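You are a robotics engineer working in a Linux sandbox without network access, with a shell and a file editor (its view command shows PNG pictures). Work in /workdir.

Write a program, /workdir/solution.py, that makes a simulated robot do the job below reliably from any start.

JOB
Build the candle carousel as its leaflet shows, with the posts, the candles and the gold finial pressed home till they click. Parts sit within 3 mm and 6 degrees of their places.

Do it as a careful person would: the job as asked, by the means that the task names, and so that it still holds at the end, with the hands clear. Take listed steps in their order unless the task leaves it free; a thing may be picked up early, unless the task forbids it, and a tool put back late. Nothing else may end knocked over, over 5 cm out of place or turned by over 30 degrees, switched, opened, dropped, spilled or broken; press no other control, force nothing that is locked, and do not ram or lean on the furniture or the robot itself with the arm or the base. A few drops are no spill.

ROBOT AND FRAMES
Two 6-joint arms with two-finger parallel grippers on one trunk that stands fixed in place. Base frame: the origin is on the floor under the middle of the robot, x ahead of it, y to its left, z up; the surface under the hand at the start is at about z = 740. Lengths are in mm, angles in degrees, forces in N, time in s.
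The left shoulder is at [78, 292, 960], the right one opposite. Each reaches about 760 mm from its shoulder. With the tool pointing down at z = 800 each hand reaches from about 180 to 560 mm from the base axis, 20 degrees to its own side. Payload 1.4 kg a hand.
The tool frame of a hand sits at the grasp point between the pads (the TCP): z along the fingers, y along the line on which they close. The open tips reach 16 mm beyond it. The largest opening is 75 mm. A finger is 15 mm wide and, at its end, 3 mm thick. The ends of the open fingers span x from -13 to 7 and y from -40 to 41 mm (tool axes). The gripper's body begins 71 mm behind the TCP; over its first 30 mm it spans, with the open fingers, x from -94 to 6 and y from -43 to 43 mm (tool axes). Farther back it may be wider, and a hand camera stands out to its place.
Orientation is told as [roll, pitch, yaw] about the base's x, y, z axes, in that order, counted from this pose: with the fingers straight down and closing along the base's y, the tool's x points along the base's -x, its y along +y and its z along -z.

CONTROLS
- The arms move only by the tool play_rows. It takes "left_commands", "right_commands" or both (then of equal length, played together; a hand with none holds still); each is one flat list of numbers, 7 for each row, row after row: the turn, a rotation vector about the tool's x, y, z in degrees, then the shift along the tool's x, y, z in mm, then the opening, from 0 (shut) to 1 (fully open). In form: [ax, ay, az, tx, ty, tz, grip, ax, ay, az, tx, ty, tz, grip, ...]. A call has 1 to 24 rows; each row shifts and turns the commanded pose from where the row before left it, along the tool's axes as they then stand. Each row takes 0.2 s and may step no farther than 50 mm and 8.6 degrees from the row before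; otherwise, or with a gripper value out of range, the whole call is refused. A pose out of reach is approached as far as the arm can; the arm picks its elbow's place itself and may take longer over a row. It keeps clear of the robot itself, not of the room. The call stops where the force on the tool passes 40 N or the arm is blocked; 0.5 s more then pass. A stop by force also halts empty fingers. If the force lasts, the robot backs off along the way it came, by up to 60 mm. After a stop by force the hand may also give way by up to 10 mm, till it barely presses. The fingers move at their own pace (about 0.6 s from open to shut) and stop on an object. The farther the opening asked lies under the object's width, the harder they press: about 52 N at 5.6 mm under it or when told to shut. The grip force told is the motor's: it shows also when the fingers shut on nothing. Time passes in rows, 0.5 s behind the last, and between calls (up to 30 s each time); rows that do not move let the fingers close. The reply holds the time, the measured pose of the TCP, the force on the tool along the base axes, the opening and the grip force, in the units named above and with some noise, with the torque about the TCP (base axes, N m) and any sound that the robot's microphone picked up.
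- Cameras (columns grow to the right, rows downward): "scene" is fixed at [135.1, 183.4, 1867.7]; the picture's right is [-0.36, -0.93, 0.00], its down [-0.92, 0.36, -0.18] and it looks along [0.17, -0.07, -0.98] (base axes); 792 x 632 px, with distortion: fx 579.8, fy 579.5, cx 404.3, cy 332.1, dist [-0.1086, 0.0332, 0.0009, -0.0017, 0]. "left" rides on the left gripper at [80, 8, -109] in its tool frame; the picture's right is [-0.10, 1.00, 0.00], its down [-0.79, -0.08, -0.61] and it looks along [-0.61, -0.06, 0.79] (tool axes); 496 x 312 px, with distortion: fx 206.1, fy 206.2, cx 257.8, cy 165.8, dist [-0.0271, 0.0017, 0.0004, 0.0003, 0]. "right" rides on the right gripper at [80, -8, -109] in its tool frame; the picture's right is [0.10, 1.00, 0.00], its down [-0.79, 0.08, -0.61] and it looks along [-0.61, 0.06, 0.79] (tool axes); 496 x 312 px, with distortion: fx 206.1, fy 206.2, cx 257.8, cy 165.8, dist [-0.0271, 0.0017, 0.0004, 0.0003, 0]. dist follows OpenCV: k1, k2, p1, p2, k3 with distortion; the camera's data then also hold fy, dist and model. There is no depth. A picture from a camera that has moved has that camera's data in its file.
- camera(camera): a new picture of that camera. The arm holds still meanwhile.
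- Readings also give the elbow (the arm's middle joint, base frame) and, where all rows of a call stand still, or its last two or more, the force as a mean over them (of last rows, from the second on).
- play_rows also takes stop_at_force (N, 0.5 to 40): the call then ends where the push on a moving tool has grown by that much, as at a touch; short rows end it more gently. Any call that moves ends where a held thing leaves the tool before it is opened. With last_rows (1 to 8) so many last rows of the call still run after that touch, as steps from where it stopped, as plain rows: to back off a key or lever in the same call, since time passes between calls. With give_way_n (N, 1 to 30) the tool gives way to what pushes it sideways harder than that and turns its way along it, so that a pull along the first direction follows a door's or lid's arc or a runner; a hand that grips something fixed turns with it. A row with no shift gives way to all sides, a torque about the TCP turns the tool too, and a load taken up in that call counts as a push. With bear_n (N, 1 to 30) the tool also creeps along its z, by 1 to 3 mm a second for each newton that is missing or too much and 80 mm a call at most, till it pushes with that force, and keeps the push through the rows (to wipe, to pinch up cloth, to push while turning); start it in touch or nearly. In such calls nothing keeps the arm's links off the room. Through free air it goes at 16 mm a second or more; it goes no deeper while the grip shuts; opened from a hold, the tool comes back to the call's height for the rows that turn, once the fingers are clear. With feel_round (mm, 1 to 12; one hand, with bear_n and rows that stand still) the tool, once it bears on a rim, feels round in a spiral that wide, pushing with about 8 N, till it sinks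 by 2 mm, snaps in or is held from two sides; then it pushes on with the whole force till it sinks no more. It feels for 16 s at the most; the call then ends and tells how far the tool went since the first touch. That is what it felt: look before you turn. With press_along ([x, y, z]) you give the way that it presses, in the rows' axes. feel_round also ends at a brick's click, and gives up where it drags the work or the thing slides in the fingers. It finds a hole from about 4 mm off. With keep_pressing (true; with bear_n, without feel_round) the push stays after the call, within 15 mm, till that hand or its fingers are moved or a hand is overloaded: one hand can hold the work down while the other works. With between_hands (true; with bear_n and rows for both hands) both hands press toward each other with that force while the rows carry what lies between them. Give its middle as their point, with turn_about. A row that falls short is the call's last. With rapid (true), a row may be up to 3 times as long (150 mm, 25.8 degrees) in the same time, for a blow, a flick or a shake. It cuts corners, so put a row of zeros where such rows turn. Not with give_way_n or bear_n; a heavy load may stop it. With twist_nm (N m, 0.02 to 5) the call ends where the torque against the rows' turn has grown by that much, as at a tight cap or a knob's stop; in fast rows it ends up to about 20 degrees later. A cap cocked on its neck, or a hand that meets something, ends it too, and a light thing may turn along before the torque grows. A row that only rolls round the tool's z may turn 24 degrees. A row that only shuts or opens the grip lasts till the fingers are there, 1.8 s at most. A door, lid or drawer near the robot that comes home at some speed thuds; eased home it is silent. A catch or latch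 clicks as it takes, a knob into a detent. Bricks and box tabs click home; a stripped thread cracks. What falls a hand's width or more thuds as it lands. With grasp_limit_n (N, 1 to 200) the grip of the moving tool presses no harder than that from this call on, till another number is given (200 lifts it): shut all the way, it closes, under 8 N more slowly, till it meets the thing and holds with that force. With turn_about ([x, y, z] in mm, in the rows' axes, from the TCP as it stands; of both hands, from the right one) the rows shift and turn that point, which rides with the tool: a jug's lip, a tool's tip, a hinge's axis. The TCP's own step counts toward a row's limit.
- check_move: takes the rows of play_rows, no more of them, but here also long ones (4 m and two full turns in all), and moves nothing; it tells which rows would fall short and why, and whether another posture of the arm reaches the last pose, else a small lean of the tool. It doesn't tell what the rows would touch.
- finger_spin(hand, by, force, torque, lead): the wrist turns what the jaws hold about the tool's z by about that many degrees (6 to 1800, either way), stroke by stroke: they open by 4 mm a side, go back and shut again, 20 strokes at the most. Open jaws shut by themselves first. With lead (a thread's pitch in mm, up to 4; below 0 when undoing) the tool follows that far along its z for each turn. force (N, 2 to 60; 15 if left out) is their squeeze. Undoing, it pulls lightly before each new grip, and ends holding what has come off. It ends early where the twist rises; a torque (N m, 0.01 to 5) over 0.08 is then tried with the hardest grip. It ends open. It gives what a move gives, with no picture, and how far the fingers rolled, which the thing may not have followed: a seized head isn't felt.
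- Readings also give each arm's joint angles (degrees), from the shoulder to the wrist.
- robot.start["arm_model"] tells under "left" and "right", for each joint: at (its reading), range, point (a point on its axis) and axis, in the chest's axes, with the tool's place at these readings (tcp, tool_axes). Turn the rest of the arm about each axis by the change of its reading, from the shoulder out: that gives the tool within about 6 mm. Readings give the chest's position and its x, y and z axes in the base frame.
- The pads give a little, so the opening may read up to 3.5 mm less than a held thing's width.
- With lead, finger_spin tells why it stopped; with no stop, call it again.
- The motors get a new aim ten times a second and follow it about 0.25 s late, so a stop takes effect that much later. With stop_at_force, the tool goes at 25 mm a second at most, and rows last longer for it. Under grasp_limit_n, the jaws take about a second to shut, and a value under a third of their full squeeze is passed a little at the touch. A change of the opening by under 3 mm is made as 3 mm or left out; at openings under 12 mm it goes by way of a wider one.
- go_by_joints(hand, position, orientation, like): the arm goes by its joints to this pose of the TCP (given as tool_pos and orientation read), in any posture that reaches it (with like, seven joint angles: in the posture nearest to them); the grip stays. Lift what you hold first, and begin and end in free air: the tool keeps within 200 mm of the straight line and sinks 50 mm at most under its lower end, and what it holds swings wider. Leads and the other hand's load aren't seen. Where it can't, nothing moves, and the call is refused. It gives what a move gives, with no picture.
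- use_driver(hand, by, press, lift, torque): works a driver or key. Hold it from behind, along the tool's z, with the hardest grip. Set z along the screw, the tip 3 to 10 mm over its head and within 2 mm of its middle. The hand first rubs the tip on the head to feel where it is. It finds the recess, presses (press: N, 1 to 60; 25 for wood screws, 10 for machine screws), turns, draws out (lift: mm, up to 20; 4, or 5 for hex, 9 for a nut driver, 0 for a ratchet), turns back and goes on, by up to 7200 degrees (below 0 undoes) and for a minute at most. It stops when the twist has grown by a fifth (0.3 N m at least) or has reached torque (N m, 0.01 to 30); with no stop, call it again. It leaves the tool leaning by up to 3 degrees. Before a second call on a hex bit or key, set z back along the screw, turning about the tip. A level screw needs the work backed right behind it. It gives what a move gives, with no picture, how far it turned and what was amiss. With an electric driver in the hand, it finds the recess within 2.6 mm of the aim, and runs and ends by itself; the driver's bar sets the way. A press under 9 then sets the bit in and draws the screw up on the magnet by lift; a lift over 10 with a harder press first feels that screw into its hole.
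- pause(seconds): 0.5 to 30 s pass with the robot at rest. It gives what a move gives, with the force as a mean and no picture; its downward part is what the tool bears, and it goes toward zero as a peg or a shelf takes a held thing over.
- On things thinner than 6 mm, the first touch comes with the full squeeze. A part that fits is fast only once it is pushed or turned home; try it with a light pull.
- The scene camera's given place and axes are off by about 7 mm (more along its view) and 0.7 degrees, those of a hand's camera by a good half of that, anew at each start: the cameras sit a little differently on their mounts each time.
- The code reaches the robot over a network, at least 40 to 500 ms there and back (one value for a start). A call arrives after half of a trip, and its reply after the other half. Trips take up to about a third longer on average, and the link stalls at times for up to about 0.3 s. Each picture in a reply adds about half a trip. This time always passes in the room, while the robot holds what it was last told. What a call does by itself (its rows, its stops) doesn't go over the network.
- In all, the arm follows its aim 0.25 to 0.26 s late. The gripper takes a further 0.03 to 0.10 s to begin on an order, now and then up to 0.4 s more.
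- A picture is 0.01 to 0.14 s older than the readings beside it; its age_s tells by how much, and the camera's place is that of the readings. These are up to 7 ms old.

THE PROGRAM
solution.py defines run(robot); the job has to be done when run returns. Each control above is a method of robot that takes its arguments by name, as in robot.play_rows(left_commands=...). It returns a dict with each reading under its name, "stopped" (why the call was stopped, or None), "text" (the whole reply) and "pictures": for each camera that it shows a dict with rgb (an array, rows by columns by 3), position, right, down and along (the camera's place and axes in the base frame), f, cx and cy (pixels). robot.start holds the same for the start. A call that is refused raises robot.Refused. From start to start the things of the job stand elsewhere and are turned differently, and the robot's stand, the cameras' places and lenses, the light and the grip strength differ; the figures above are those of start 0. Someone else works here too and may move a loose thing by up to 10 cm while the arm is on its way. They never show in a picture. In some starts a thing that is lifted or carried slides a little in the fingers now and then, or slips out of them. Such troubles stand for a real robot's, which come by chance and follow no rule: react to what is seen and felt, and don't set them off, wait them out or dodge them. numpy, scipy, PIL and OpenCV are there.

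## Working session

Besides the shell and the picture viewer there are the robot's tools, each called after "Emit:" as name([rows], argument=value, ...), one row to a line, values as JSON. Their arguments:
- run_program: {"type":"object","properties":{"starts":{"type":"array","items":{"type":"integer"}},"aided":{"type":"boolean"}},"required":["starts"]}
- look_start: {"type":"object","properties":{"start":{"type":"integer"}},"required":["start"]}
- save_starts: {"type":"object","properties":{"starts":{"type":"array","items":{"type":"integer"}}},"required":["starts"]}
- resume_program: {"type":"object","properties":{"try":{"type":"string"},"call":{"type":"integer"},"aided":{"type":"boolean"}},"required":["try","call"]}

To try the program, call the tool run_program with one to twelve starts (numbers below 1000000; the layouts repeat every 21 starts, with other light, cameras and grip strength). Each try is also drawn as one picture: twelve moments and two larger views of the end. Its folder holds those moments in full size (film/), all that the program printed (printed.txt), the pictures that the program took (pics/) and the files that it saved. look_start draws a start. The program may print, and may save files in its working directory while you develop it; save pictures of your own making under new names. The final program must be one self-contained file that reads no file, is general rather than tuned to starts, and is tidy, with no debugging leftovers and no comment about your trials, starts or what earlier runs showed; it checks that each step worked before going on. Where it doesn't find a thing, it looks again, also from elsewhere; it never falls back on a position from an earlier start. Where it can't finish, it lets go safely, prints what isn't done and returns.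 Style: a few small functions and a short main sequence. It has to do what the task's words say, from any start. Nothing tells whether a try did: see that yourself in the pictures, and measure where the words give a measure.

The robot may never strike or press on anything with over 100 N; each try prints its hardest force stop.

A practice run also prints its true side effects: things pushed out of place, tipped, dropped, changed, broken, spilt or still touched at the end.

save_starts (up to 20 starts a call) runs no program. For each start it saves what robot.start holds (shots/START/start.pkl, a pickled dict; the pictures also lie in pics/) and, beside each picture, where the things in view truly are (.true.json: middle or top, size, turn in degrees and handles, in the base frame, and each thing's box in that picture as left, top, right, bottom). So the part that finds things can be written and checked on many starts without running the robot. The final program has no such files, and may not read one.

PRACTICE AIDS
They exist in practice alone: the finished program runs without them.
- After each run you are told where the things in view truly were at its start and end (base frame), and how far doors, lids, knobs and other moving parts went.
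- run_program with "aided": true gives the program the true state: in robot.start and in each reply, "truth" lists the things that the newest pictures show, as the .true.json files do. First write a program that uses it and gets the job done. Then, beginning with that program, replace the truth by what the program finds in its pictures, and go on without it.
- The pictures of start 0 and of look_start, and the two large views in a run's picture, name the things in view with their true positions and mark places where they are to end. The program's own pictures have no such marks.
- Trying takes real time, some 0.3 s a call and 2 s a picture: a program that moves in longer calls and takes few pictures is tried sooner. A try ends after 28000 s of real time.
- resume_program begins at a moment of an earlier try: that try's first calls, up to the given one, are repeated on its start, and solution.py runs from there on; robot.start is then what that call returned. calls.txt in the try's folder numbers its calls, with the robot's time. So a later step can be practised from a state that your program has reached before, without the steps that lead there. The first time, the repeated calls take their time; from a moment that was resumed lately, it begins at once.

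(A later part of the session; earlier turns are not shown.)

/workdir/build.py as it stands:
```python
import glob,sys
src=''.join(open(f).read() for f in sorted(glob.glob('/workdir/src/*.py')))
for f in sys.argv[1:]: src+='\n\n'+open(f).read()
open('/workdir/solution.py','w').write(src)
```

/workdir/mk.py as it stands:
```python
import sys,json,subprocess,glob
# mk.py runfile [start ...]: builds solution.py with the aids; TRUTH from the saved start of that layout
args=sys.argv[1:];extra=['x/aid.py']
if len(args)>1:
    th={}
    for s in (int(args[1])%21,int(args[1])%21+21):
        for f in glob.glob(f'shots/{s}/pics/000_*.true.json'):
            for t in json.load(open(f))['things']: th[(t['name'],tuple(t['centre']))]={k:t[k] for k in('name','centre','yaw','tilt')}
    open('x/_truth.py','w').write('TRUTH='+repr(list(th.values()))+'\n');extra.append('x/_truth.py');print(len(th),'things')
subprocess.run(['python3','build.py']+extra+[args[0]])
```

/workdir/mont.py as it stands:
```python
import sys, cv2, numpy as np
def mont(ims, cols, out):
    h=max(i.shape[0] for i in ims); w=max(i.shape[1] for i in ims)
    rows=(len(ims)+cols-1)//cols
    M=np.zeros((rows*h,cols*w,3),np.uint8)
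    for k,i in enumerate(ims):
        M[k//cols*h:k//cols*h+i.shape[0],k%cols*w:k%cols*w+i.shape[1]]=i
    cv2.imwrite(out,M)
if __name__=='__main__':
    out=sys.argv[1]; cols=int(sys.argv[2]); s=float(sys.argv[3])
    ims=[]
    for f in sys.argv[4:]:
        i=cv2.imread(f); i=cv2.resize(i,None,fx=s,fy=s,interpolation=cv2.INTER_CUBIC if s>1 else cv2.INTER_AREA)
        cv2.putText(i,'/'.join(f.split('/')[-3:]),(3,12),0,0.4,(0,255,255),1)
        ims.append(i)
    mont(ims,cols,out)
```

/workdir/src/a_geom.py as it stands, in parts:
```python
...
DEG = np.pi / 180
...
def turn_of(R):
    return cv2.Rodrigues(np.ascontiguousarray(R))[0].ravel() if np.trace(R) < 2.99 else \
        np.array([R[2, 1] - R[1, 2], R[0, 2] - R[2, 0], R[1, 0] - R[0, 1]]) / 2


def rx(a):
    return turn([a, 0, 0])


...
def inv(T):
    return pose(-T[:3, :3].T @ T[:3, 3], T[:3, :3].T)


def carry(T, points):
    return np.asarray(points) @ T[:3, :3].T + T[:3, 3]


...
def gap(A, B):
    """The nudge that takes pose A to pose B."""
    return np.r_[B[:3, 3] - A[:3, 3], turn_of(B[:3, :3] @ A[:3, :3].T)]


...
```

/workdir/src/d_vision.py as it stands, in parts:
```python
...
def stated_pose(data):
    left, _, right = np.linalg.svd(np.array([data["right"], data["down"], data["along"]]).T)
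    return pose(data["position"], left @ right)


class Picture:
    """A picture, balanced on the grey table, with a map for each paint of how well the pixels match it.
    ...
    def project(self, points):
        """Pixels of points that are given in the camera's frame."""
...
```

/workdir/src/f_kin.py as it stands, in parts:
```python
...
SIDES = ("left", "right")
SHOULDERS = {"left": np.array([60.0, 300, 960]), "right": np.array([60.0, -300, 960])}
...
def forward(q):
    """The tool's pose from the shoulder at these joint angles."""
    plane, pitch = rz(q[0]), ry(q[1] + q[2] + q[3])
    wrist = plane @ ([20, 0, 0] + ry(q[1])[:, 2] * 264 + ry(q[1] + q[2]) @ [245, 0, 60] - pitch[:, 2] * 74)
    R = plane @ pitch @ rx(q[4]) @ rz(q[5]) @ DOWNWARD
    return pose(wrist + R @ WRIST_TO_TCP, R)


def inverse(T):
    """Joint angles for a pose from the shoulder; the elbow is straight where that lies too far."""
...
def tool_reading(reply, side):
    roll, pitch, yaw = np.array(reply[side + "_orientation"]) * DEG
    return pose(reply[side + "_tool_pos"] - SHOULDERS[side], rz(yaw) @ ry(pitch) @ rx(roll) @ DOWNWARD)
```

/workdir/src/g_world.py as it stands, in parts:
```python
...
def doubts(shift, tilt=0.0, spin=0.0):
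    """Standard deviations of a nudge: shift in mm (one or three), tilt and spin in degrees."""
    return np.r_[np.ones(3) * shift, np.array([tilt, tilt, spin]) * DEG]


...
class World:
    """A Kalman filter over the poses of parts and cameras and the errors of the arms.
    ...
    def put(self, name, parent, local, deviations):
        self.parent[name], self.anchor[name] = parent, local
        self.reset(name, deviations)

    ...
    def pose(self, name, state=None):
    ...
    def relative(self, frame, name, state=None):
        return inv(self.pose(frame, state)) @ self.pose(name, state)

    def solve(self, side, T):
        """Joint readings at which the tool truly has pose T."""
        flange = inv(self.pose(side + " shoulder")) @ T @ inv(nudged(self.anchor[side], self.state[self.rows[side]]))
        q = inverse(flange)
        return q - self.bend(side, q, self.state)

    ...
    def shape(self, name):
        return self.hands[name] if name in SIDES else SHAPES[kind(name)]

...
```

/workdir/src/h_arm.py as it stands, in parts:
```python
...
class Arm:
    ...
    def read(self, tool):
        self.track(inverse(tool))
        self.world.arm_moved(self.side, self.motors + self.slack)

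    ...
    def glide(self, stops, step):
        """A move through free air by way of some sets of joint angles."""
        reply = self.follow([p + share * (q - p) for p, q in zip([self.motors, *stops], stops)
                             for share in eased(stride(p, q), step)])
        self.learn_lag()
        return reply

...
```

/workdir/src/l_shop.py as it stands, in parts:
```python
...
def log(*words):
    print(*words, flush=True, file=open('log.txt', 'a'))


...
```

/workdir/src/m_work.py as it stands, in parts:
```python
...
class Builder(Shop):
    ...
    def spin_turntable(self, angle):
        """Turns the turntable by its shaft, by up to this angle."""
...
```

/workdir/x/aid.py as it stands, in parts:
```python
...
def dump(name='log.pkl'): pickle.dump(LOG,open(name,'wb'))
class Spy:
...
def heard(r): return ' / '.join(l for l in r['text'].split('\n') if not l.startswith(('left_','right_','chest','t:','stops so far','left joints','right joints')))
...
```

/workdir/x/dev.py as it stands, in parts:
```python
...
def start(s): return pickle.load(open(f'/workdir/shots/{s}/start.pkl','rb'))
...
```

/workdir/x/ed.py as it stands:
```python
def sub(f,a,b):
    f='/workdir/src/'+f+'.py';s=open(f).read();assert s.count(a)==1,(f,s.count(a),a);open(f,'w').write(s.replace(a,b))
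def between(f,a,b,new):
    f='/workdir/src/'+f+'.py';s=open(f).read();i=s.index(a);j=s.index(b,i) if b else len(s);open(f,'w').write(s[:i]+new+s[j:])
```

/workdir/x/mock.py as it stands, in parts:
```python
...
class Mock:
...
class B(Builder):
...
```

```bash
cd /workdir && sed -n '25,50p' x/dev.py; cat x/s3.py | cut -c1-330; grep "travel" runs/015_start57/log.txt | tail -12 | cut -c1-250
```

```text
def joint(build,P,free,views,widths=(1.5,1.2,1,.8,.6,.5,.4,.4),psig=2.,quiet=False):
    """views: list of dict(pic,T,others,sig)"""
    P=dict(P);P0=dict(P);n=len(free)
    for v in views: v.setdefault('T0',v['T'])
    for w in widths:
        sh=build(**P);alt=[build(**{**P,k:P[k]+.02}) for k in free]
        A=np.eye(n)/psig**2;b=np.array([P0[k]-P[k] for k in free])/psig**2;keep=[];E=[]
        for v in views:
            pic,T=v['pic'],v['T'];o=Outline(pic,sh,T,v.get('others',()),v.get('up'))
            d,q=o.candidates(pic,3);J=o.rates(pic,T);eye=inv(T)[:3,3];step=2.5*np.linalg.norm(carry(T,sh.middle))/pic.focal[0]
            K=[]
            for a in alt:
                X=a.borders(eye,step)[0];dist,i=cKDTree(X).query(o.points)
                K.append(((pic.project(carry(T,X[i]))-o.pixels)*o.normals).sum(1)/.02*(dist<.06))
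            K=np.array(K).T.reshape(len(d),n);bel=q*np.exp(-.5*(d/w)**2);bel/=bel.sum(1,keepdims=True)+.25;W=bel.sum(1)/w**2;r=(bel*d).sum(1)/w**2
            pr=np.linalg.inv(v.get('sig',cov(10,3)));H=(J.T*W)@J+pr;g=J.T@r-pr@gap(v['T0'],T);B=(K.T*W)@J;Hi=np.linalg.inv(H)
            A+=(K.T*W)@K-B@Hi@B.T;b+=K.T@r-B@Hi@g;keep.append((Hi,g,B));E.append(((bel*d*d).sum(),bel.sum(),(bel.sum(1)>.4).sum(),len(d)))
        x=np.linalg.solve(A,b)
        for k,y in zip(free,x): P[k]+=y
        for v,(Hi,g,B) in zip(views,keep): v['T']=nudged(v['T'],Hi@(g-B.T@x))
    E=np.sum(E,0);sd=np.sqrt(np.diag(np.linalg.inv(A)))
    if not quiet: print('rms %.3f found %.2f'%(np.sqrt(E[0]/E[1]),E[2]/E[3]),' '.join(f'{k}={P[k]:.2f}'+(f'~{s:.1f}' if s>.15 else '') for k,s in zip(free,sd)))
    return P
from s2 import *
def post(r=9,za=29,r1=7,z1=35,rb=9.6,z2=40,r3=7,z3=46,z4=54,g1=111,g2=117,zs=132,rt=4,H=146):
    return Shape([(0,0,[(0,0,PLAIN),(r,0,PINE),(r,za,PINE),(r1,z1,PINE),(rb,z2,PINE),(r3,z3,PINE),(r,z4,PINE),(r,g1,GREEN),(r,g2,PINE),(r,zs,PINE),(rt,zs,PINE),(rt,H-1,PINE),(rt-1,H,PINE),(0,H,0)])])
def candle(r=7,z1=60,rt=1.5,H=66):
    return Shape([(0,0,[(0,0,RED),(r,0,RED),(r,z1,RED),(rt,H,RED),(0,H,0)])])
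if __name__=='__main__':
  ims=[]
  for n,f,free,P0 in (('toadstool 1',toad,'rs z1 z2 r3 z3 r4',{}),('tree',tree,'rs z1 z2 r3 z3 R2 z4 r5 z5 R3 r6',{}),('turntable',tt,'h r1 z1 r2 z2 r3 H pr ph pd',dict(pa=30)),('post 1',post,'r za r1 z1 rb z2 r3 z3 z4 g1 g2 zs rt',{}),('candle 1',candle,'r z1 rt',{})):
    P={**defaults(f),**P0};V=views(n);prefit(V,f(**P));P=joint(f,P,free.split(),V,widths=(2.5,2,1.5,1.2,1,.8,.6,.5,.4,.4))
    print([ (v['cam']@v['T'])[:3,3].round(1).tolist() for v in V])
    if n in('turntable','post 1','candle 1'): ims+=[draw(v['pic'],f(**P),v['T'],v['others'],520,up=v['up'])[:,:330] for v in V[:6]]+[np.zeros((9,9,3),np.uint8)]*(6-len(V))
  mont(ims,6,'/workdir/v/a.png')
   travel right 1 err [ 1.93 -0.76 -0.48] t 183.0 
   travel right 1 err [-0.76  1.82  3.49] t 209.4 
   travel left 1 err [-0.27  0.26 -0.08] t 217.0 
   travel left 1 err [-0.23  0.35 -2.96] t 224.0 
   travel left 1 err [ 0.26 -0.57 -0.14] t 228.7 
   travel left 1 err [-0.67  0.25 -2.41] t 237.3 
   travel left 1 err [ 34.86 -15.03   2.83] t 260.8 
   travel left 1 err [44.59 -7.57 -1.68] t 270.5 
   travel left 1 err [37.08 -9.72 -0.43] t 280.3 
   travel left 1 err [-0.81 -0.82  0.92] t 295.9 
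   travel right 2 err [0.55 0.2  0.51] t 308.4 
   travel right 1 err [1.61 1.66 3.47] t 313.9 
```

```bash
cd /workdir && ls runs/015_start57 | head; awk '$0 ~ /26[0-9]\.[0-9]|25[0-9]\.[0-9]/' runs/015_start57/calls.txt | cut -c1-260 | head; python3 - <<'E'
exec(open('/workdir/x/dev.py').read())
L=pickle.load(open('runs/015_start57/log.pkl','rb'))
for i,e in enumerate(L):
    if e['side']=='left' and e['tag']=='survey' and i>20:
        T=pose(-SHOULDERS['left'])@stated_pose(e['pic'])@inv(World(start(15)).stated_mount['left']);print(i,T[:3,3]+SHOULDERS['left'],inverse(T)/DEG)
print(start(15)['arm_model']['left'])
E
```

```text
calls.txt
film
film.png
log.pkl
log.txt
pics
printed.txt
solution.py
112 251.7 s play_rows
113 251.9 s camera
114 252.5 s camera
115 259.5 s play_rows
116 260.8 s play_rows
117 261.9 s play_rows
118 264.4 s play_rows
119 264.6 s camera
120 266.3 s camera
121 267.1 s camera
30 [ 338.25  234.7  1003.85] [-12.85  -3.97  12.6  -26.73  -0.36   0.95]
38 [566.52  53.52 879.57] [-21.16  63.71 -58.08 -18.62 -30.68 -91.46]
41 [588.81  81.44 850.37] [ -13.87   69.12  -58.64  -20.58  -44.36 -100.85]
44 [584.82  75.7  849.2 ] [ -14.39   68.65  -57.33  -21.29  -44.93 -100.28]
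{'at': [27.65, 9.8, 0.0, 87.66, 81.24, 90.31, 27.55], 'range': [[-148.0, 173.0], [-88.0, 118.0], [0.0, 0.0], [2.0, 175.0], [-88.0, 88.0], [2.0, 178.0], [-118.0, 118.0]], 'point': [[60.0, 300.0, -40.9], [77.7, 290.7, 0.0], [77.7, 290.7, 0.0], [117.5, 269.9, 260.2], [339.6, 153.5, 287.9], [376.1, 134.4, 214.8], [341.9, 152.6, 178.6]], 'axis': [[0.0, 0.0, -1.0], [0.464, 0.8858, 0.0], [0.0, 0.0, 0.0], [0.464, 0.8858, 0.0], [0.464, 0.8858, 0.0], [0.8856, -0.4639, 0.0228], [-0.0227, 0.0059, 0.9997]], 'slides': [False, False, False, False, False, False, False], 'tcp': [300.9, 151.9, 46.6], 'tool_axes': [[-0.9997, 0.0016, -0.0227], [0.0017, 1.0, -0.0058], [0.0227, -0.0059, -0.9997]]}
```

```bash
cd /workdir && cat > x/r7.py <<'E'
def run(robot):
    rng=np.random.default_rng(0);out=[]
    for k in range(420):
        side=SIDES[k%2];T0=tool_reading(robot.start,side);q0=inverse(T0)
        while True:
            q=rng.uniform([-30,-10,-70,-130,-85,-117],[30,75,80,-2,85,117])*DEG
            if k%3==0: q[2:4]=rng.uniform([-70,-30],[-30,-2])*DEG
            T=forward(q)
            if T[2,3]>-120 and T[0,3]>230: break
        rows=[];P=T0
        for s in np.linspace(0,1,21)[1:]:
            X=forward(q0+s*(q-q0));d=inv(P)@X;P=X;rows+=[*(turn_of(d[:3,:3])/DEG),*d[:3,3],1]
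        r=robot.check_move(**{side+'_commands':[float(v) for v in rows]})
        out.append((side,q/DEG,r['text']))
    pickle.dump(out,open('chk.pkl','wb'))
E
python3 mk.py x/r7.py
```

```text
(no output)
```

Emit:
run_program(starts=[57])

```text
start 57: the program ran to its end; ended at 85 s after 420 calls; force stops 0; side effects: none; picture: runs/016_start57/film.png
truly, at the start (base frame, mm): carousel base middle [530.0, 78.0, 768.0], turned -101.0 degrees; carousel turntable middle [475.0, 316.0, 829.0], turned 86.0 degrees; wooden fir tree middle [301.0, 323.0, 771.0], turned 51.0 degrees; wooden toadstool middle [472.0, 466.0, 763.0], turned 161.0 degrees; wooden toadstool middle [336.0, 249.0, 763.0], turned -119.0 degrees; green bridge middle [318.0, 99.0, 747.0], turned 77.0 degrees; carousel fan wheel middle [364.0, -225.0, 752.0], turned -40.0 degrees; turned post middle [598.0, -190.0, 818.0], turned -106.0 degrees; turned post middle [580.0, -247.0, 818.0], turned -106.0 degrees; red carousel candle middle [557.0, -115.0, 778.0], turned -106.0 degrees; red carousel candle middle [540.0, -173.0, 778.0], turned -106.0 degrees; red carousel candle middle [523.0, -230.0, 778.0], turned -106.0 degrees; red carousel candle middle [615.0, -132.0, 778.0], turned -106.0 degrees; gold finial middle [390.0, 299.0, 751.0], turned 95.0 degrees; drilled storage block middle [569.0, -181.0, 751.0], turned -106.0 degrees
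truly, at the end (base frame, mm): carousel base middle [530.0, 78.0, 768.0], turned -101.0 degrees; carousel turntable middle [475.0, 316.0, 829.0], turned 86.0 degrees; wooden fir tree middle [301.0, 323.0, 771.0], turned 51.0 degrees; wooden toadstool middle [472.0, 466.0, 763.0], turned 161.0 degrees; wooden toadstool middle [336.0, 249.0, 763.0], turned -119.0 degrees; green bridge middle [318.0, 99.0, 747.0], turned 77.0 degrees; carousel fan wheel middle [364.0, -225.0, 752.0], turned -40.0 degrees; turned post middle [598.0, -190.0, 818.0], turned -106.0 degrees; turned post middle [580.0, -247.0, 818.0], turned -106.0 degrees; red carousel candle middle [557.0, -115.0, 778.0], turned -106.0 degrees; red carousel candle middle [540.0, -173.0, 778.0], turned -106.0 degrees; red carousel candle middle [523.0, -230.0, 778.0], turned -106.0 degrees; red carousel candle middle [615.0, -132.0, 778.0], turned -106.0 degrees; gold finial middle [390.0, 299.0, 751.0], turned 95.0 degrees; drilled storage block middle [569.0, -181.0, 751.0], turned -106.0 degrees
```

```bash
cd /workdir && python3 - <<'E'
import pickle,glob,numpy as np,collections
o=pickle.load(open(glob.glob('runs/016*/chk.pkl')[0],'rb'))
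c=collections.Counter(t[:60] for _,_,t in o);print(c.most_common(3))
n=0
for s,q,t in o:
    if t[:60]!=c.most_common(1)[0][0]:
        n+=1
        if n<26: print(s[0],q.round().astype(int),t[:200].replace('\n',' '))
print(n)
E
```

```text
[('every row is in reach', 420)]
0
```

```bash
cd /workdir && python3 - <<'E'
exec(open('x/ed.py').read())
between('a_geom','def turn_of(','def rx(','''def turn_of(R):
    sine = np.array([R[2, 1] - R[1, 2], R[0, 2] - R[2, 0], R[1, 0] - R[0, 1]]) / 2
    return cv2.Rodrigues(np.ascontiguousarray(R))[0].ravel() if np.trace(R) < 2.999 else sine * (1 + sine @ sine / 6)


''')
E
cat > x/q4.py <<'E'
exec(open('/workdir/x/mock.py').read().split("if __name__=='__main__':\n    for s in sys")[0])
L=pickle.load(open('runs/015_start57/log.pkl','rb'))
m=Mock(start(15));b=B(m);m.shop=b;W=b.world
for n,T in L[36]['poses'].items():
    if n not in SIDES: W.put(n,None,T,doubts(.3))
for n in('turntable',): W.put(n,'base',W.relative('base',n),doubts(.3))
tr=b.travel
def travel(side,T,*a,**k):
    print(side,T[:3,3],W.solve(side,T)/DEG);tr(side,T,*a,**k);print(b.arms[side].motors/DEG)
b.travel=travel
b.spin_turntable(173*DEG)
E
python3 x/q4.py
```

```text
right [ -15.06 -580.12 1035.  ] [-104.32    1.09   -1.91  -14.38   -0.93   -0.46]
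[-104.32    1.09   -1.91  -14.38   -0.93   -0.46]
left [535.01 101.9  952.98] [-12.97  54.17 -54.34  -8.   -44.94 -85.8 ]
[-12.97  54.17 -54.34  -8.   -44.94 -85.8 ]
left [501.44  44.61 887.08] [-20.46  50.71 -33.19 -27.05 -44.17 -75.35]
[-20.46  50.71 -33.19 -27.05 -44.17 -75.35]
```

```bash
cd /workdir && cat > x/r7.py <<'E'
def run(robot):
    b=Builder(Spy(robot));a=b.arms['left']
    for q in ([0,20,-10,-20,0,0],[-13,54,-54,-8,-45,-86],[-13,54,-54,-8,-45,-86],[0,20,-10,-20,0,0],[-13,50,-58,-8,-45,-100],[-13,50,-62,-5,-45,-110],[0,20,-10,-20,0,0],[-13,50,-62,-5,45,110]):
        r=a.glide([np.array(q)*DEG],36);log(q,a.motors/DEG,inverse(a.aim)/DEG,r['left_joint angles'],r['t'],r['left_contact_force'],heard(r))
    log(r['text'])
E
python3 mk.py x/r7.py
```

```text
(no output)
```

Emit:
run_program(starts=[57])

```text
start 57: the program ran to its end; ended at 34 s after 10 calls; force stops 0; side effects: none; picture: runs/017_start57/film.png
truly, at the start (base frame, mm): carousel base middle [530.0, 78.0, 768.0], turned -101.0 degrees; carousel turntable middle [475.0, 316.0, 829.0], turned 86.0 degrees; wooden fir tree middle [301.0, 323.0, 771.0], turned 51.0 degrees; wooden toadstool middle [472.0, 466.0, 763.0], turned 161.0 degrees; wooden toadstool middle [336.0, 249.0, 763.0], turned -119.0 degrees; green bridge middle [318.0, 99.0, 747.0], turned 77.0 degrees; carousel fan wheel middle [364.0, -225.0, 752.0], turned -40.0 degrees; turned post middle [598.0, -190.0, 818.0], turned -106.0 degrees; turned post middle [580.0, -247.0, 818.0], turned -106.0 degrees; red carousel candle middle [557.0, -115.0, 778.0], turned -106.0 degrees; red carousel candle middle [540.0, -173.0, 778.0], turned -106.0 degrees; red carousel candle middle [523.0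, -230.0, 778.0], turned -106.0 degrees; red carousel candle middle [615.0, -132.0, 778.0], turned -106.0 degrees; gold finial middle [390.0, 299.0, 751.0], turned 95.0 degrees; drilled storage block middle [569.0, -181.0, 751.0], turned -106.0 degrees
truly, at the end (base frame, mm): carousel base middle [530.0, 78.0, 768.0], turned -101.0 degrees; carousel turntable middle [475.0, 316.0, 829.0], turned 86.0 degrees; wooden fir tree middle [301.0, 323.0, 771.0], turned 51.0 degrees; wooden toadstool middle [472.0, 466.0, 763.0], turned 161.0 degrees; wooden toadstool middle [336.0, 249.0, 763.0], turned -119.0 degrees; green bridge middle [318.0, 99.0, 747.0], turned 77.0 degrees; carousel fan wheel middle [364.0, -225.0, 752.0], turned -40.0 degrees; turned post middle [598.0, -190.0, 818.0], turned -106.0 degrees; turned post middle [580.0, -247.0, 818.0], turned -106.0 degrees; red carousel candle middle [557.0, -115.0, 778.0], turned -106.0 degrees; red carousel candle middle [540.0, -173.0, 778.0], turned -106.0 degrees; red carousel candle middle [523.0, -230.0, 778.0], turned -106.0 degrees; red carousel candle middle [615.0, -132.0, 778.0], turned -106.0 degrees; gold finial middle [390.0, 299.0, 751.0], turned 95.0 degrees; carousel leaflet middle [820.0, 88.0, 873.0], turned -97.0 degrees; drilled storage block middle [569.0, -181.0, 751.0], turned -106.0 degrees
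```

```bash
cd /workdir && sed 's/  */ /g' runs/017*/log.txt | cut -c1-330
```

```text
[0, 20, -10, -20, 0, 0] [ 0.05 20.35 -10.3 -19.65 0.39 -0.05] [ 0.38 20.82 -10.45 -20.38 0.44 -0.48] [-0.1, 20.3, 0.0, 79.7, 70.3, 90.4, 0.0] 4.8 [-2.6, -0.5, -0.7] 
[-13, 54, -54, -8, -45, -86] [-13.07 53.48 -53.88 -15.41 -44.98 -86.07] [-13.36 54.54 -54.3 -7.65 -45.46 -86.47] [13.1, 53.4, 0.0, 36.2, 74.5, 45.0, -86.0] 9.5 [-10.4, 0.3, -4.5] 
[-13, 54, -54, -8, -45, -86] [-13.14 54.88 -55.1 -15.5 -45.03 -86.29] [-13.38 54.83 -54.34 -7.65 -45.05 -86.02] [13.2, 54.7, 0.0, 35.2, 74.3, 45.0, -86.2] 11.2 [-0.6, -0.9, -1.7] 
[0, 20, -10, -20, 0, 0] [ 0.15 19.91 -9.85 -19.96 -0.23 -0.15] [ 0.39 19.08 -9.32 -20.48 0.34 0.48] [-0.1, 19.9, 0.0, 80.1, 70.1, 89.8, -0.1] 15.9 [3.5, 0.2, 1.1] 
[-13, 50, -58, -8, -45, -100] [-13.16 49.46 -56.6 -16.28 -44.64 -99.94] [ -13.39 50.53 -58.07 -7.65 -45.48 -100.46] [13.2, 49.6, 0.0, 33.1, 73.9, 45.3, -99.9] 21.0 [-8.1, -0.7, -5.2] 
[-13, 50, -62, -5, -45, -110] [ -12.79 49.78 -60.98 -18.7 -45.23 -110.23] [ -12.61 50.68 -62.08 -4.65 -45.58 -110.48] [12.8, 49.7, 0.0, 29.1, 71.3, 44.8, -110.2] 22.9 [-11.4, -0.9, -8.1] 
[0, 20, -10, -20, 0, 0] [ 0.1 20.24 -10.09 -19.95 -0.05 -0.29] [ 0.39 19.16 -9.46 -20.49 0.4 0.54] [-0.1, 20.2, 0.0, 80.0, 70.0, 90.0, -0.3] 28.2 [3.2, -0.1, 1.3] 
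[-13, 50, -62, -5, 45, 110] [-12.96 48.88 -60. -14.86 44.75 110.16] [-13.39 50.73 -62.29 -4.65 45.42 110.63] [13.0, 48.8, 0.0, 30.1, 75.0, 134.8, 110.1] 33.5 [-8.5, 5.2, -7.6] 
t: 33.5
left_tool_pos: [623.7, 260.3, 1047.6]
left_orientation: [-44.6, -26.3, 119.0]
left_contact_force: [-8.5, 5.2, -7.6]
left_moment: [-0.24, -0.73, -0.06]
left_opening: 75.0
left_grip_force: 0.0
left_joint angles: [13.0, 48.8, 0.0, 30.1, 75.0, 134.8, 110.1]
left_elbow: [273.2, 251.0, 1133.9]
right_tool_pos: [269.0, -452.5, 960.7]
right_orientation: [-0.3, 0.7, -0.2]
right_contact_force: [0.3, -0.7, 0.3]
right_moment: [-0.02, -0.02, -0.02]
right_opening: 75.0
right_grip_force: 0.1
right_joint angles: [-30.8, 5.7, 0.0, 103.1, 71.7, 90.6, -30.6]
right_elbow: [100.0, -324.1, 1223.1]
left joints allow a turn about the tool's z of: [0.0, 0.0]
chest position: [-0.1, -0.1, 960.0]
chest axes: [[1.0, 0.0, 0.0], [0.0, 1.0, 0.0], [0.0, 0.0, 1.0]]
```

```bash
cd /workdir && cat > x/r7.py <<'E'
def run(robot):
    b=Builder(Spy(robot));a=b.arms['left'];a.learn_lag=lambda:0
    def go(q):
        r=a.glide([np.array(q)*DEG],60);F=np.r_[r['left_contact_force'],np.array(r['left_moment'])*1000]
        tau=np.array([gap(forward(a.motors),forward(a.motors+s))@F*10 for s in np.eye(6)*1e-4])
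        log(q,((a.motors-inverse(a.aim))/DEG).round(1),'tau',tau.round(2),heard(r))
    for j5 in (-70,-45,-20,0,45):
        for j6 in (-110,-60,0,60,110)[::1 if j5 in(-70,-20,45) else -1]: go([0,20,-15,-4,j5,j6])
    for j5,j6 in ((45,86),(0,86),(0,0),(-20,0),(-45,0),(-45,86),(-45,-86)): go([-13,50,-54,-8,j5,j6])
    go([30,50,-54,-8,-45,-86]);go([30,40,-54,-8,-45,-86]);go([30,40,-40,-8,-45,-86])
E
python3 mk.py x/r7.py
```

```text
(no output)
```

Emit:
run_program(starts=[57])

```text
start 57: the program ran to its end; ended at 107 s after 39 calls; force stops 0; side effects: none; picture: runs/018_start57/film.png
truly, at the start (base frame, mm): carousel base middle [530.0, 78.0, 768.0], turned -101.0 degrees; carousel turntable middle [475.0, 316.0, 829.0], turned 86.0 degrees; wooden fir tree middle [301.0, 323.0, 771.0], turned 51.0 degrees; wooden toadstool middle [472.0, 466.0, 763.0], turned 161.0 degrees; wooden toadstool middle [336.0, 249.0, 763.0], turned -119.0 degrees; green bridge middle [318.0, 99.0, 747.0], turned 77.0 degrees; carousel fan wheel middle [364.0, -225.0, 752.0], turned -40.0 degrees; turned post middle [598.0, -190.0, 818.0], turned -106.0 degrees; turned post middle [580.0, -247.0, 818.0], turned -106.0 degrees; red carousel candle middle [557.0, -115.0, 778.0], turned -106.0 degrees; red carousel candle middle [540.0, -173.0, 778.0], turned -106.0 degrees; red carousel candle middle [523.0, -230.0, 778.0], turned -106.0 degrees; red carousel candle middle [615.0, -132.0, 778.0], turned -106.0 degrees; gold finial middle [390.0, 299.0, 751.0], turned 95.0 degrees; drilled storage block middle [569.0, -181.0, 751.0], turned -106.0 degrees
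truly, at the end (base frame, mm): carousel base middle [530.0, 78.0, 768.0], turned -101.0 degrees; carousel turntable middle [475.0, 316.0, 829.0], turned 86.0 degrees; wooden fir tree middle [301.0, 323.0, 771.0], turned 51.0 degrees; wooden toadstool middle [472.0, 466.0, 763.0], turned 161.0 degrees; wooden toadstool middle [336.0, 249.0, 763.0], turned -119.0 degrees; green bridge middle [318.0, 99.0, 747.0], turned 77.0 degrees; carousel fan wheel middle [364.0, -225.0, 752.0], turned -40.0 degrees; turned post middle [598.0, -190.0, 818.0], turned -106.0 degrees; turned post middle [580.0, -247.0, 818.0], turned -106.0 degrees; red carousel candle middle [557.0, -115.0, 778.0], turned -106.0 degrees; red carousel candle middle [540.0, -173.0, 778.0], turned -106.0 degrees; red carousel candle middle [523.0, -230.0, 778.0], turned -106.0 degrees; red carousel candle middle [615.0, -132.0, 778.0], turned -106.0 degrees; gold finial middle [390.0, 299.0, 751.0], turned 95.0 degrees; drilled storage block middle [569.0, -181.0, 751.0], turned -106.0 degrees
```

```bash
cd /workdir && sed 's/  */ /g' runs/018*/log.txt | cut -c1-200
```

```text
[0, 20, -15, -4, -70, -110] [-0.3 -0.6 0.4 -2.6 0.6 0.6] tau [-1.71 0.21 0.89 0.45 0.06 -0.02] 
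[0, 20, -15, -4, -70, -60] [-0.1 0.8 -0. -2.4 0.6 -0.8] tau [-0.04 0.15 -0.24 -0.46 0.1 -0.28] 
[0, 20, -15, -4, -70, 0] [-0.2 0.1 -0.5 -2.6 0.1 -0.7] tau [-1.25 -0.02 0.63 0.1 0.28 -0.33] 
[0, 20, -15, -4, -70, 60] [-0.1 1. -0.5 -2.4 0.6 -1.2] tau [-0.73 0.31 0.08 -0.36 0.28 -0.28] 
[0, 20, -15, -4, -70, 110] [-0.1 0.9 -0.4 -2.6 0.1 -0.1] tau [ 1.54 0.78 -0.58 -0.68 -0. 0.1 ] 
[0, 20, -15, -4, -45, 110] [ 0. 0.1 -0.6 -2.7 -0.4 -0.1] tau [-0.4 0.12 0.24 -0.07 0.09 -0.24] 
[0, 20, -15, -4, -45, 60] [-0. 0.7 -0. -2.5 0.1 0.2] tau [ 0.28 0.12 -0.22 -0.39 0.09 -0.09] 
[0, 20, -15, -4, -45, 0] [-0.1 -0.2 -0.1 -2.8 0.1 0.4] tau [-1.14 0.32 1.09 0.45 0.13 -0.2 ] 
[0, 20, -15, -4, -45, -60] [-0.1 1. -0.2 -2.7 0.6 0.6] tau [ 0.2 0.08 -0.59 -0.77 0.03 -0.21] 
[0, 20, -15, -4, -45, -110] [-0.1 0.7 0.3 -2.7 0.2 0.7] tau [ 0.07 0.07 -0.15 -0.33 0.06 -0.15] 
[0, 20, -15, -4, -20, -110] [ 0.1 0.1 -0.4 -2.6 -0.4 -0. ] tau [-0.2 -0.29 -0.17 -0.11 -0.18 -0.02] 
[0, 20, -15, -4, -20, -60] [-0.1 -0.1 0.1 -2.7 0.2 -0.5] tau [-0.46 -0. -0.02 -0.18 -0.15 -0.09] 
[0, 20, -15, -4, -20, 0] [-0.2 -0.1 0.1 -2.7 0.4 -0.3] tau [ 0.22 0.14 -0.13 -0.43 0.16 -0.17] 
[0, 20, -15, -4, -20, 60] [-0.1 0.1 -0.4 -2.6 0.1 -0.3] tau [-0.11 -0.3 -0.27 -0.24 -0.04 -0.09] 
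[0, 20, -15, -4, -20, 110] [ 0. 0.1 -0.2 -2.7 0.1 -0.3] tau [-0.63 0.21 0.48 0.12 0.04 -0.19] 
[0, 20, -15, -4, 0, 110] [-0.2 0.1 -0.2 -2.7 -0.3 0.3] tau [ 0.02 -0.46 -0.7 -0.52 -0.1 0.09] 
[0, 20, -15, -4, 0, 60] [-0.2 0.1 0. -2.7 0.3 0.8] tau [ 0.31 -0.06 -0.02 -0.15 0.19 -0.01] 
[0, 20, -15, -4, 0, 0] [-0.4 0.1 -0.1 -2.7 0.3 0.6] tau [-0.21 -0.21 -0.71 -0.67 -0.13 0.08] 
[0, 20, -15, -4, 0, -60] [-0.1 0.9 -0. -2.6 0.1 0.2] tau [ 0.05 0.36 0.39 -0.09 -0.08 0.06] 
[0, 20, -15, -4, 0, -110] [-0.1 0. -0.4 -2.7 0.1 0.4] tau [-0.2 -0.31 -0.5 -0.46 -0.08 -0.01] 
[0, 20, -15, -4, 45, -110] [-0.4 0.1 -0.2 -2.8 -0.5 0.1] tau [ 0.21 0.13 -0.08 -0.32 -0.09 0.15] 
[0, 20, -15, -4, 45, -60] [-0.3 0.9 -0.5 -2.5 -0. 0.1] tau [-0.55 0.11 -0.75 -0.79 0.04 0. ] 
[0, 20, -15, -4, 45, 0] [-0.4 0.1 0.2 -2.7 0.1 -0.5] tau [ 0.18 0.19 0.42 0. -0.2 0.21] 
[0, 20, -15, -4, 45, 60] [-0. 0.7 -0. -2.6 -0.1 -0.8] tau [ 0.11 0.11 -0.29 -0.5 0.08 0.15] 
[0, 20, -15, -4, 45, 110] [-0. -0. -0.2 -2.6 -0.1 -0.8] tau [-0.26 -0.34 -0.5 -0.36 -0.03 0.13] 
[-13, 50, -54, -8, 45, 86] [ 0.5 -0.2 0.3 -5.2 -0. 0.2] tau [ 2. 1.62 2.27 1.86 0.2 -0.09] 
[-13, 50, -54, -8, 0, 86] [ 0.4 1.4 -1.9 -6.2 0.4 -0.3] tau [ 0.48 -0.88 -1.46 -1.64 0.14 0.21] 
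[-13, 50, -54, -8, 0, 0] [ 0.1 0.5 -0.3 -6.1 0.1 0.2] tau [ 0.08 1.01 1.03 0.54 0.02 -0.01] 
[-13, 50, -54, -8, -20, 0] [ 0. -0.5 0. -6.9 0.8 -0.4] tau [-0.91 1.28 1.77 1.38 -0. -0.22] 
[-13, 50, -54, -8, -45, 0] [ 0. 0.8 -2.6 -8. 0.7 -0. ] tau [-2.58 1.2 1.91 1.5 -0.1 -0.48] 
[-13, 50, -54, -8, -45, 86] [-0. 0.9 -1.2 -7.3 0.5 -0.8] tau [-1.43 0.68 0.47 -0.12 0.17 -0.7 ] 
[-13, 50, -54, -8, -45, -86] [ 0.1 0.8 0.3 -6.5 0.2 0.3] tau [ 0.16 -0.17 -0.96 -1.35 0.08 -0.48] 
[30, 50, -54, -8, -45, -86] [-0.4 -0.3 2.3 -2.6 0.5 -0.3] tau [ 0.6 -0.6 -1.69 -1.89 0.01 -0.36] 
[30, 40, -54, -8, -45, -86] [-0. 0.2 2.1 -1.1 -0.2 0. ] tau [ 0.94 -1.05 -1.69 -1.56 0. -0.34] 
[30, 40, -40, -8, -45, -86] [-0.1 -0.3 -0.4 -0.1 -0.1 0.1] tau [-1.22 0.88 1.58 1.27 -0.09 0.21] 
```

```bash
cd /workdir && ls runs/018*/film | head -20; python3 - <<'E'
import cv2,glob,numpy as np
fs=sorted(glob.glob('/workdir/runs/018*/film/*'));ims=[cv2.imread(f) for f in fs];print([(f[-14:],i.shape) for f,i in zip(fs,ims)][-6:])
cv2.imwrite('/workdir/v/s.png',np.hstack([cv2.resize(i,(700,int(700*ims[9].shape[0]/ims[9].shape[1]))) for i in ims[9:11]]))
E
```

```text
00_0s.png
01_14s.png
02_20s.png
03_34s.png
04_41s.png
05_55s.png
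06_61s.png
07_73s.png
08_78s.png
09_92s.png
10_98s.png
11_107s.png
[('ilm/06_61s.png', (400, 640, 3)), ('ilm/07_73s.png', (400, 640, 3)), ('ilm/08_78s.png', (400, 640, 3)), ('ilm/09_92s.png', (400, 640, 3)), ('ilm/10_98s.png', (400, 640, 3)), ('lm/11_107s.png', (400, 640, 3))]
```

View /workdir/v/s.png

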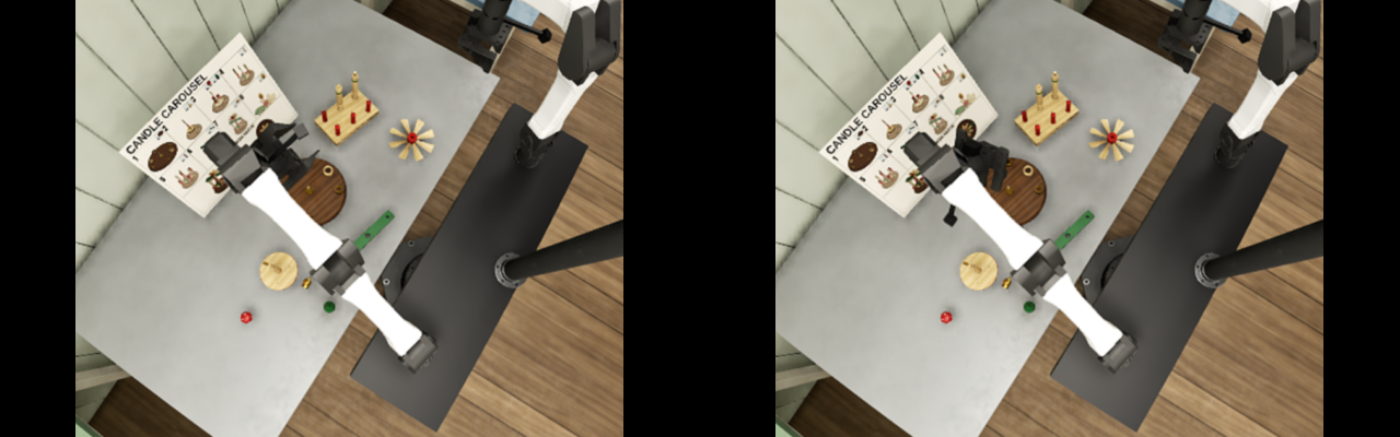

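```bash
cd /workdir && python3 - <<'E'
exec(open('/workdir/x/dev.py').read())
ims=[]
for r,i,n,c,h in (('42',26,'turntable',[0,0,15],62),('40',25,'turntable',[0,0,15],62),('40',11,'turntable',[0,0,10],62),('42',143,'turntable',[0,0,160],30),('42',103,'base',[-58*0,0,20],130),('40',14,'base',[0,0,30],60)):
    e=pickle.load(open(f'runs/015_start{r}/log.pkl','rb'))[i];P=Picture(e['pic'],list(e['tints']));T=inv(e['cam'])@e['poses'][n];X=carry(T,[c]);u=P.project(X)[0];h=h*206/X[0,2];s=310/h
    im=cv2.warpAffine(np.ascontiguousarray((255*(e['pic']['rgb'][...,::-1]/255.)**.8).astype(np.uint8)),np.array([[s,0,-s*(u[0]-h)],[0,s,-s*(u[1]-h*.7)]]),(620,434),flags=cv2.INTER_LANCZOS4);ims.append(cv2.rotate(im,cv2.ROTATE_180))
cv2.imwrite('v/s.png',np.vstack([np.hstack(ims[:3]),np.hstack(ims[3:])]))
E
```

```text
(no output)
```

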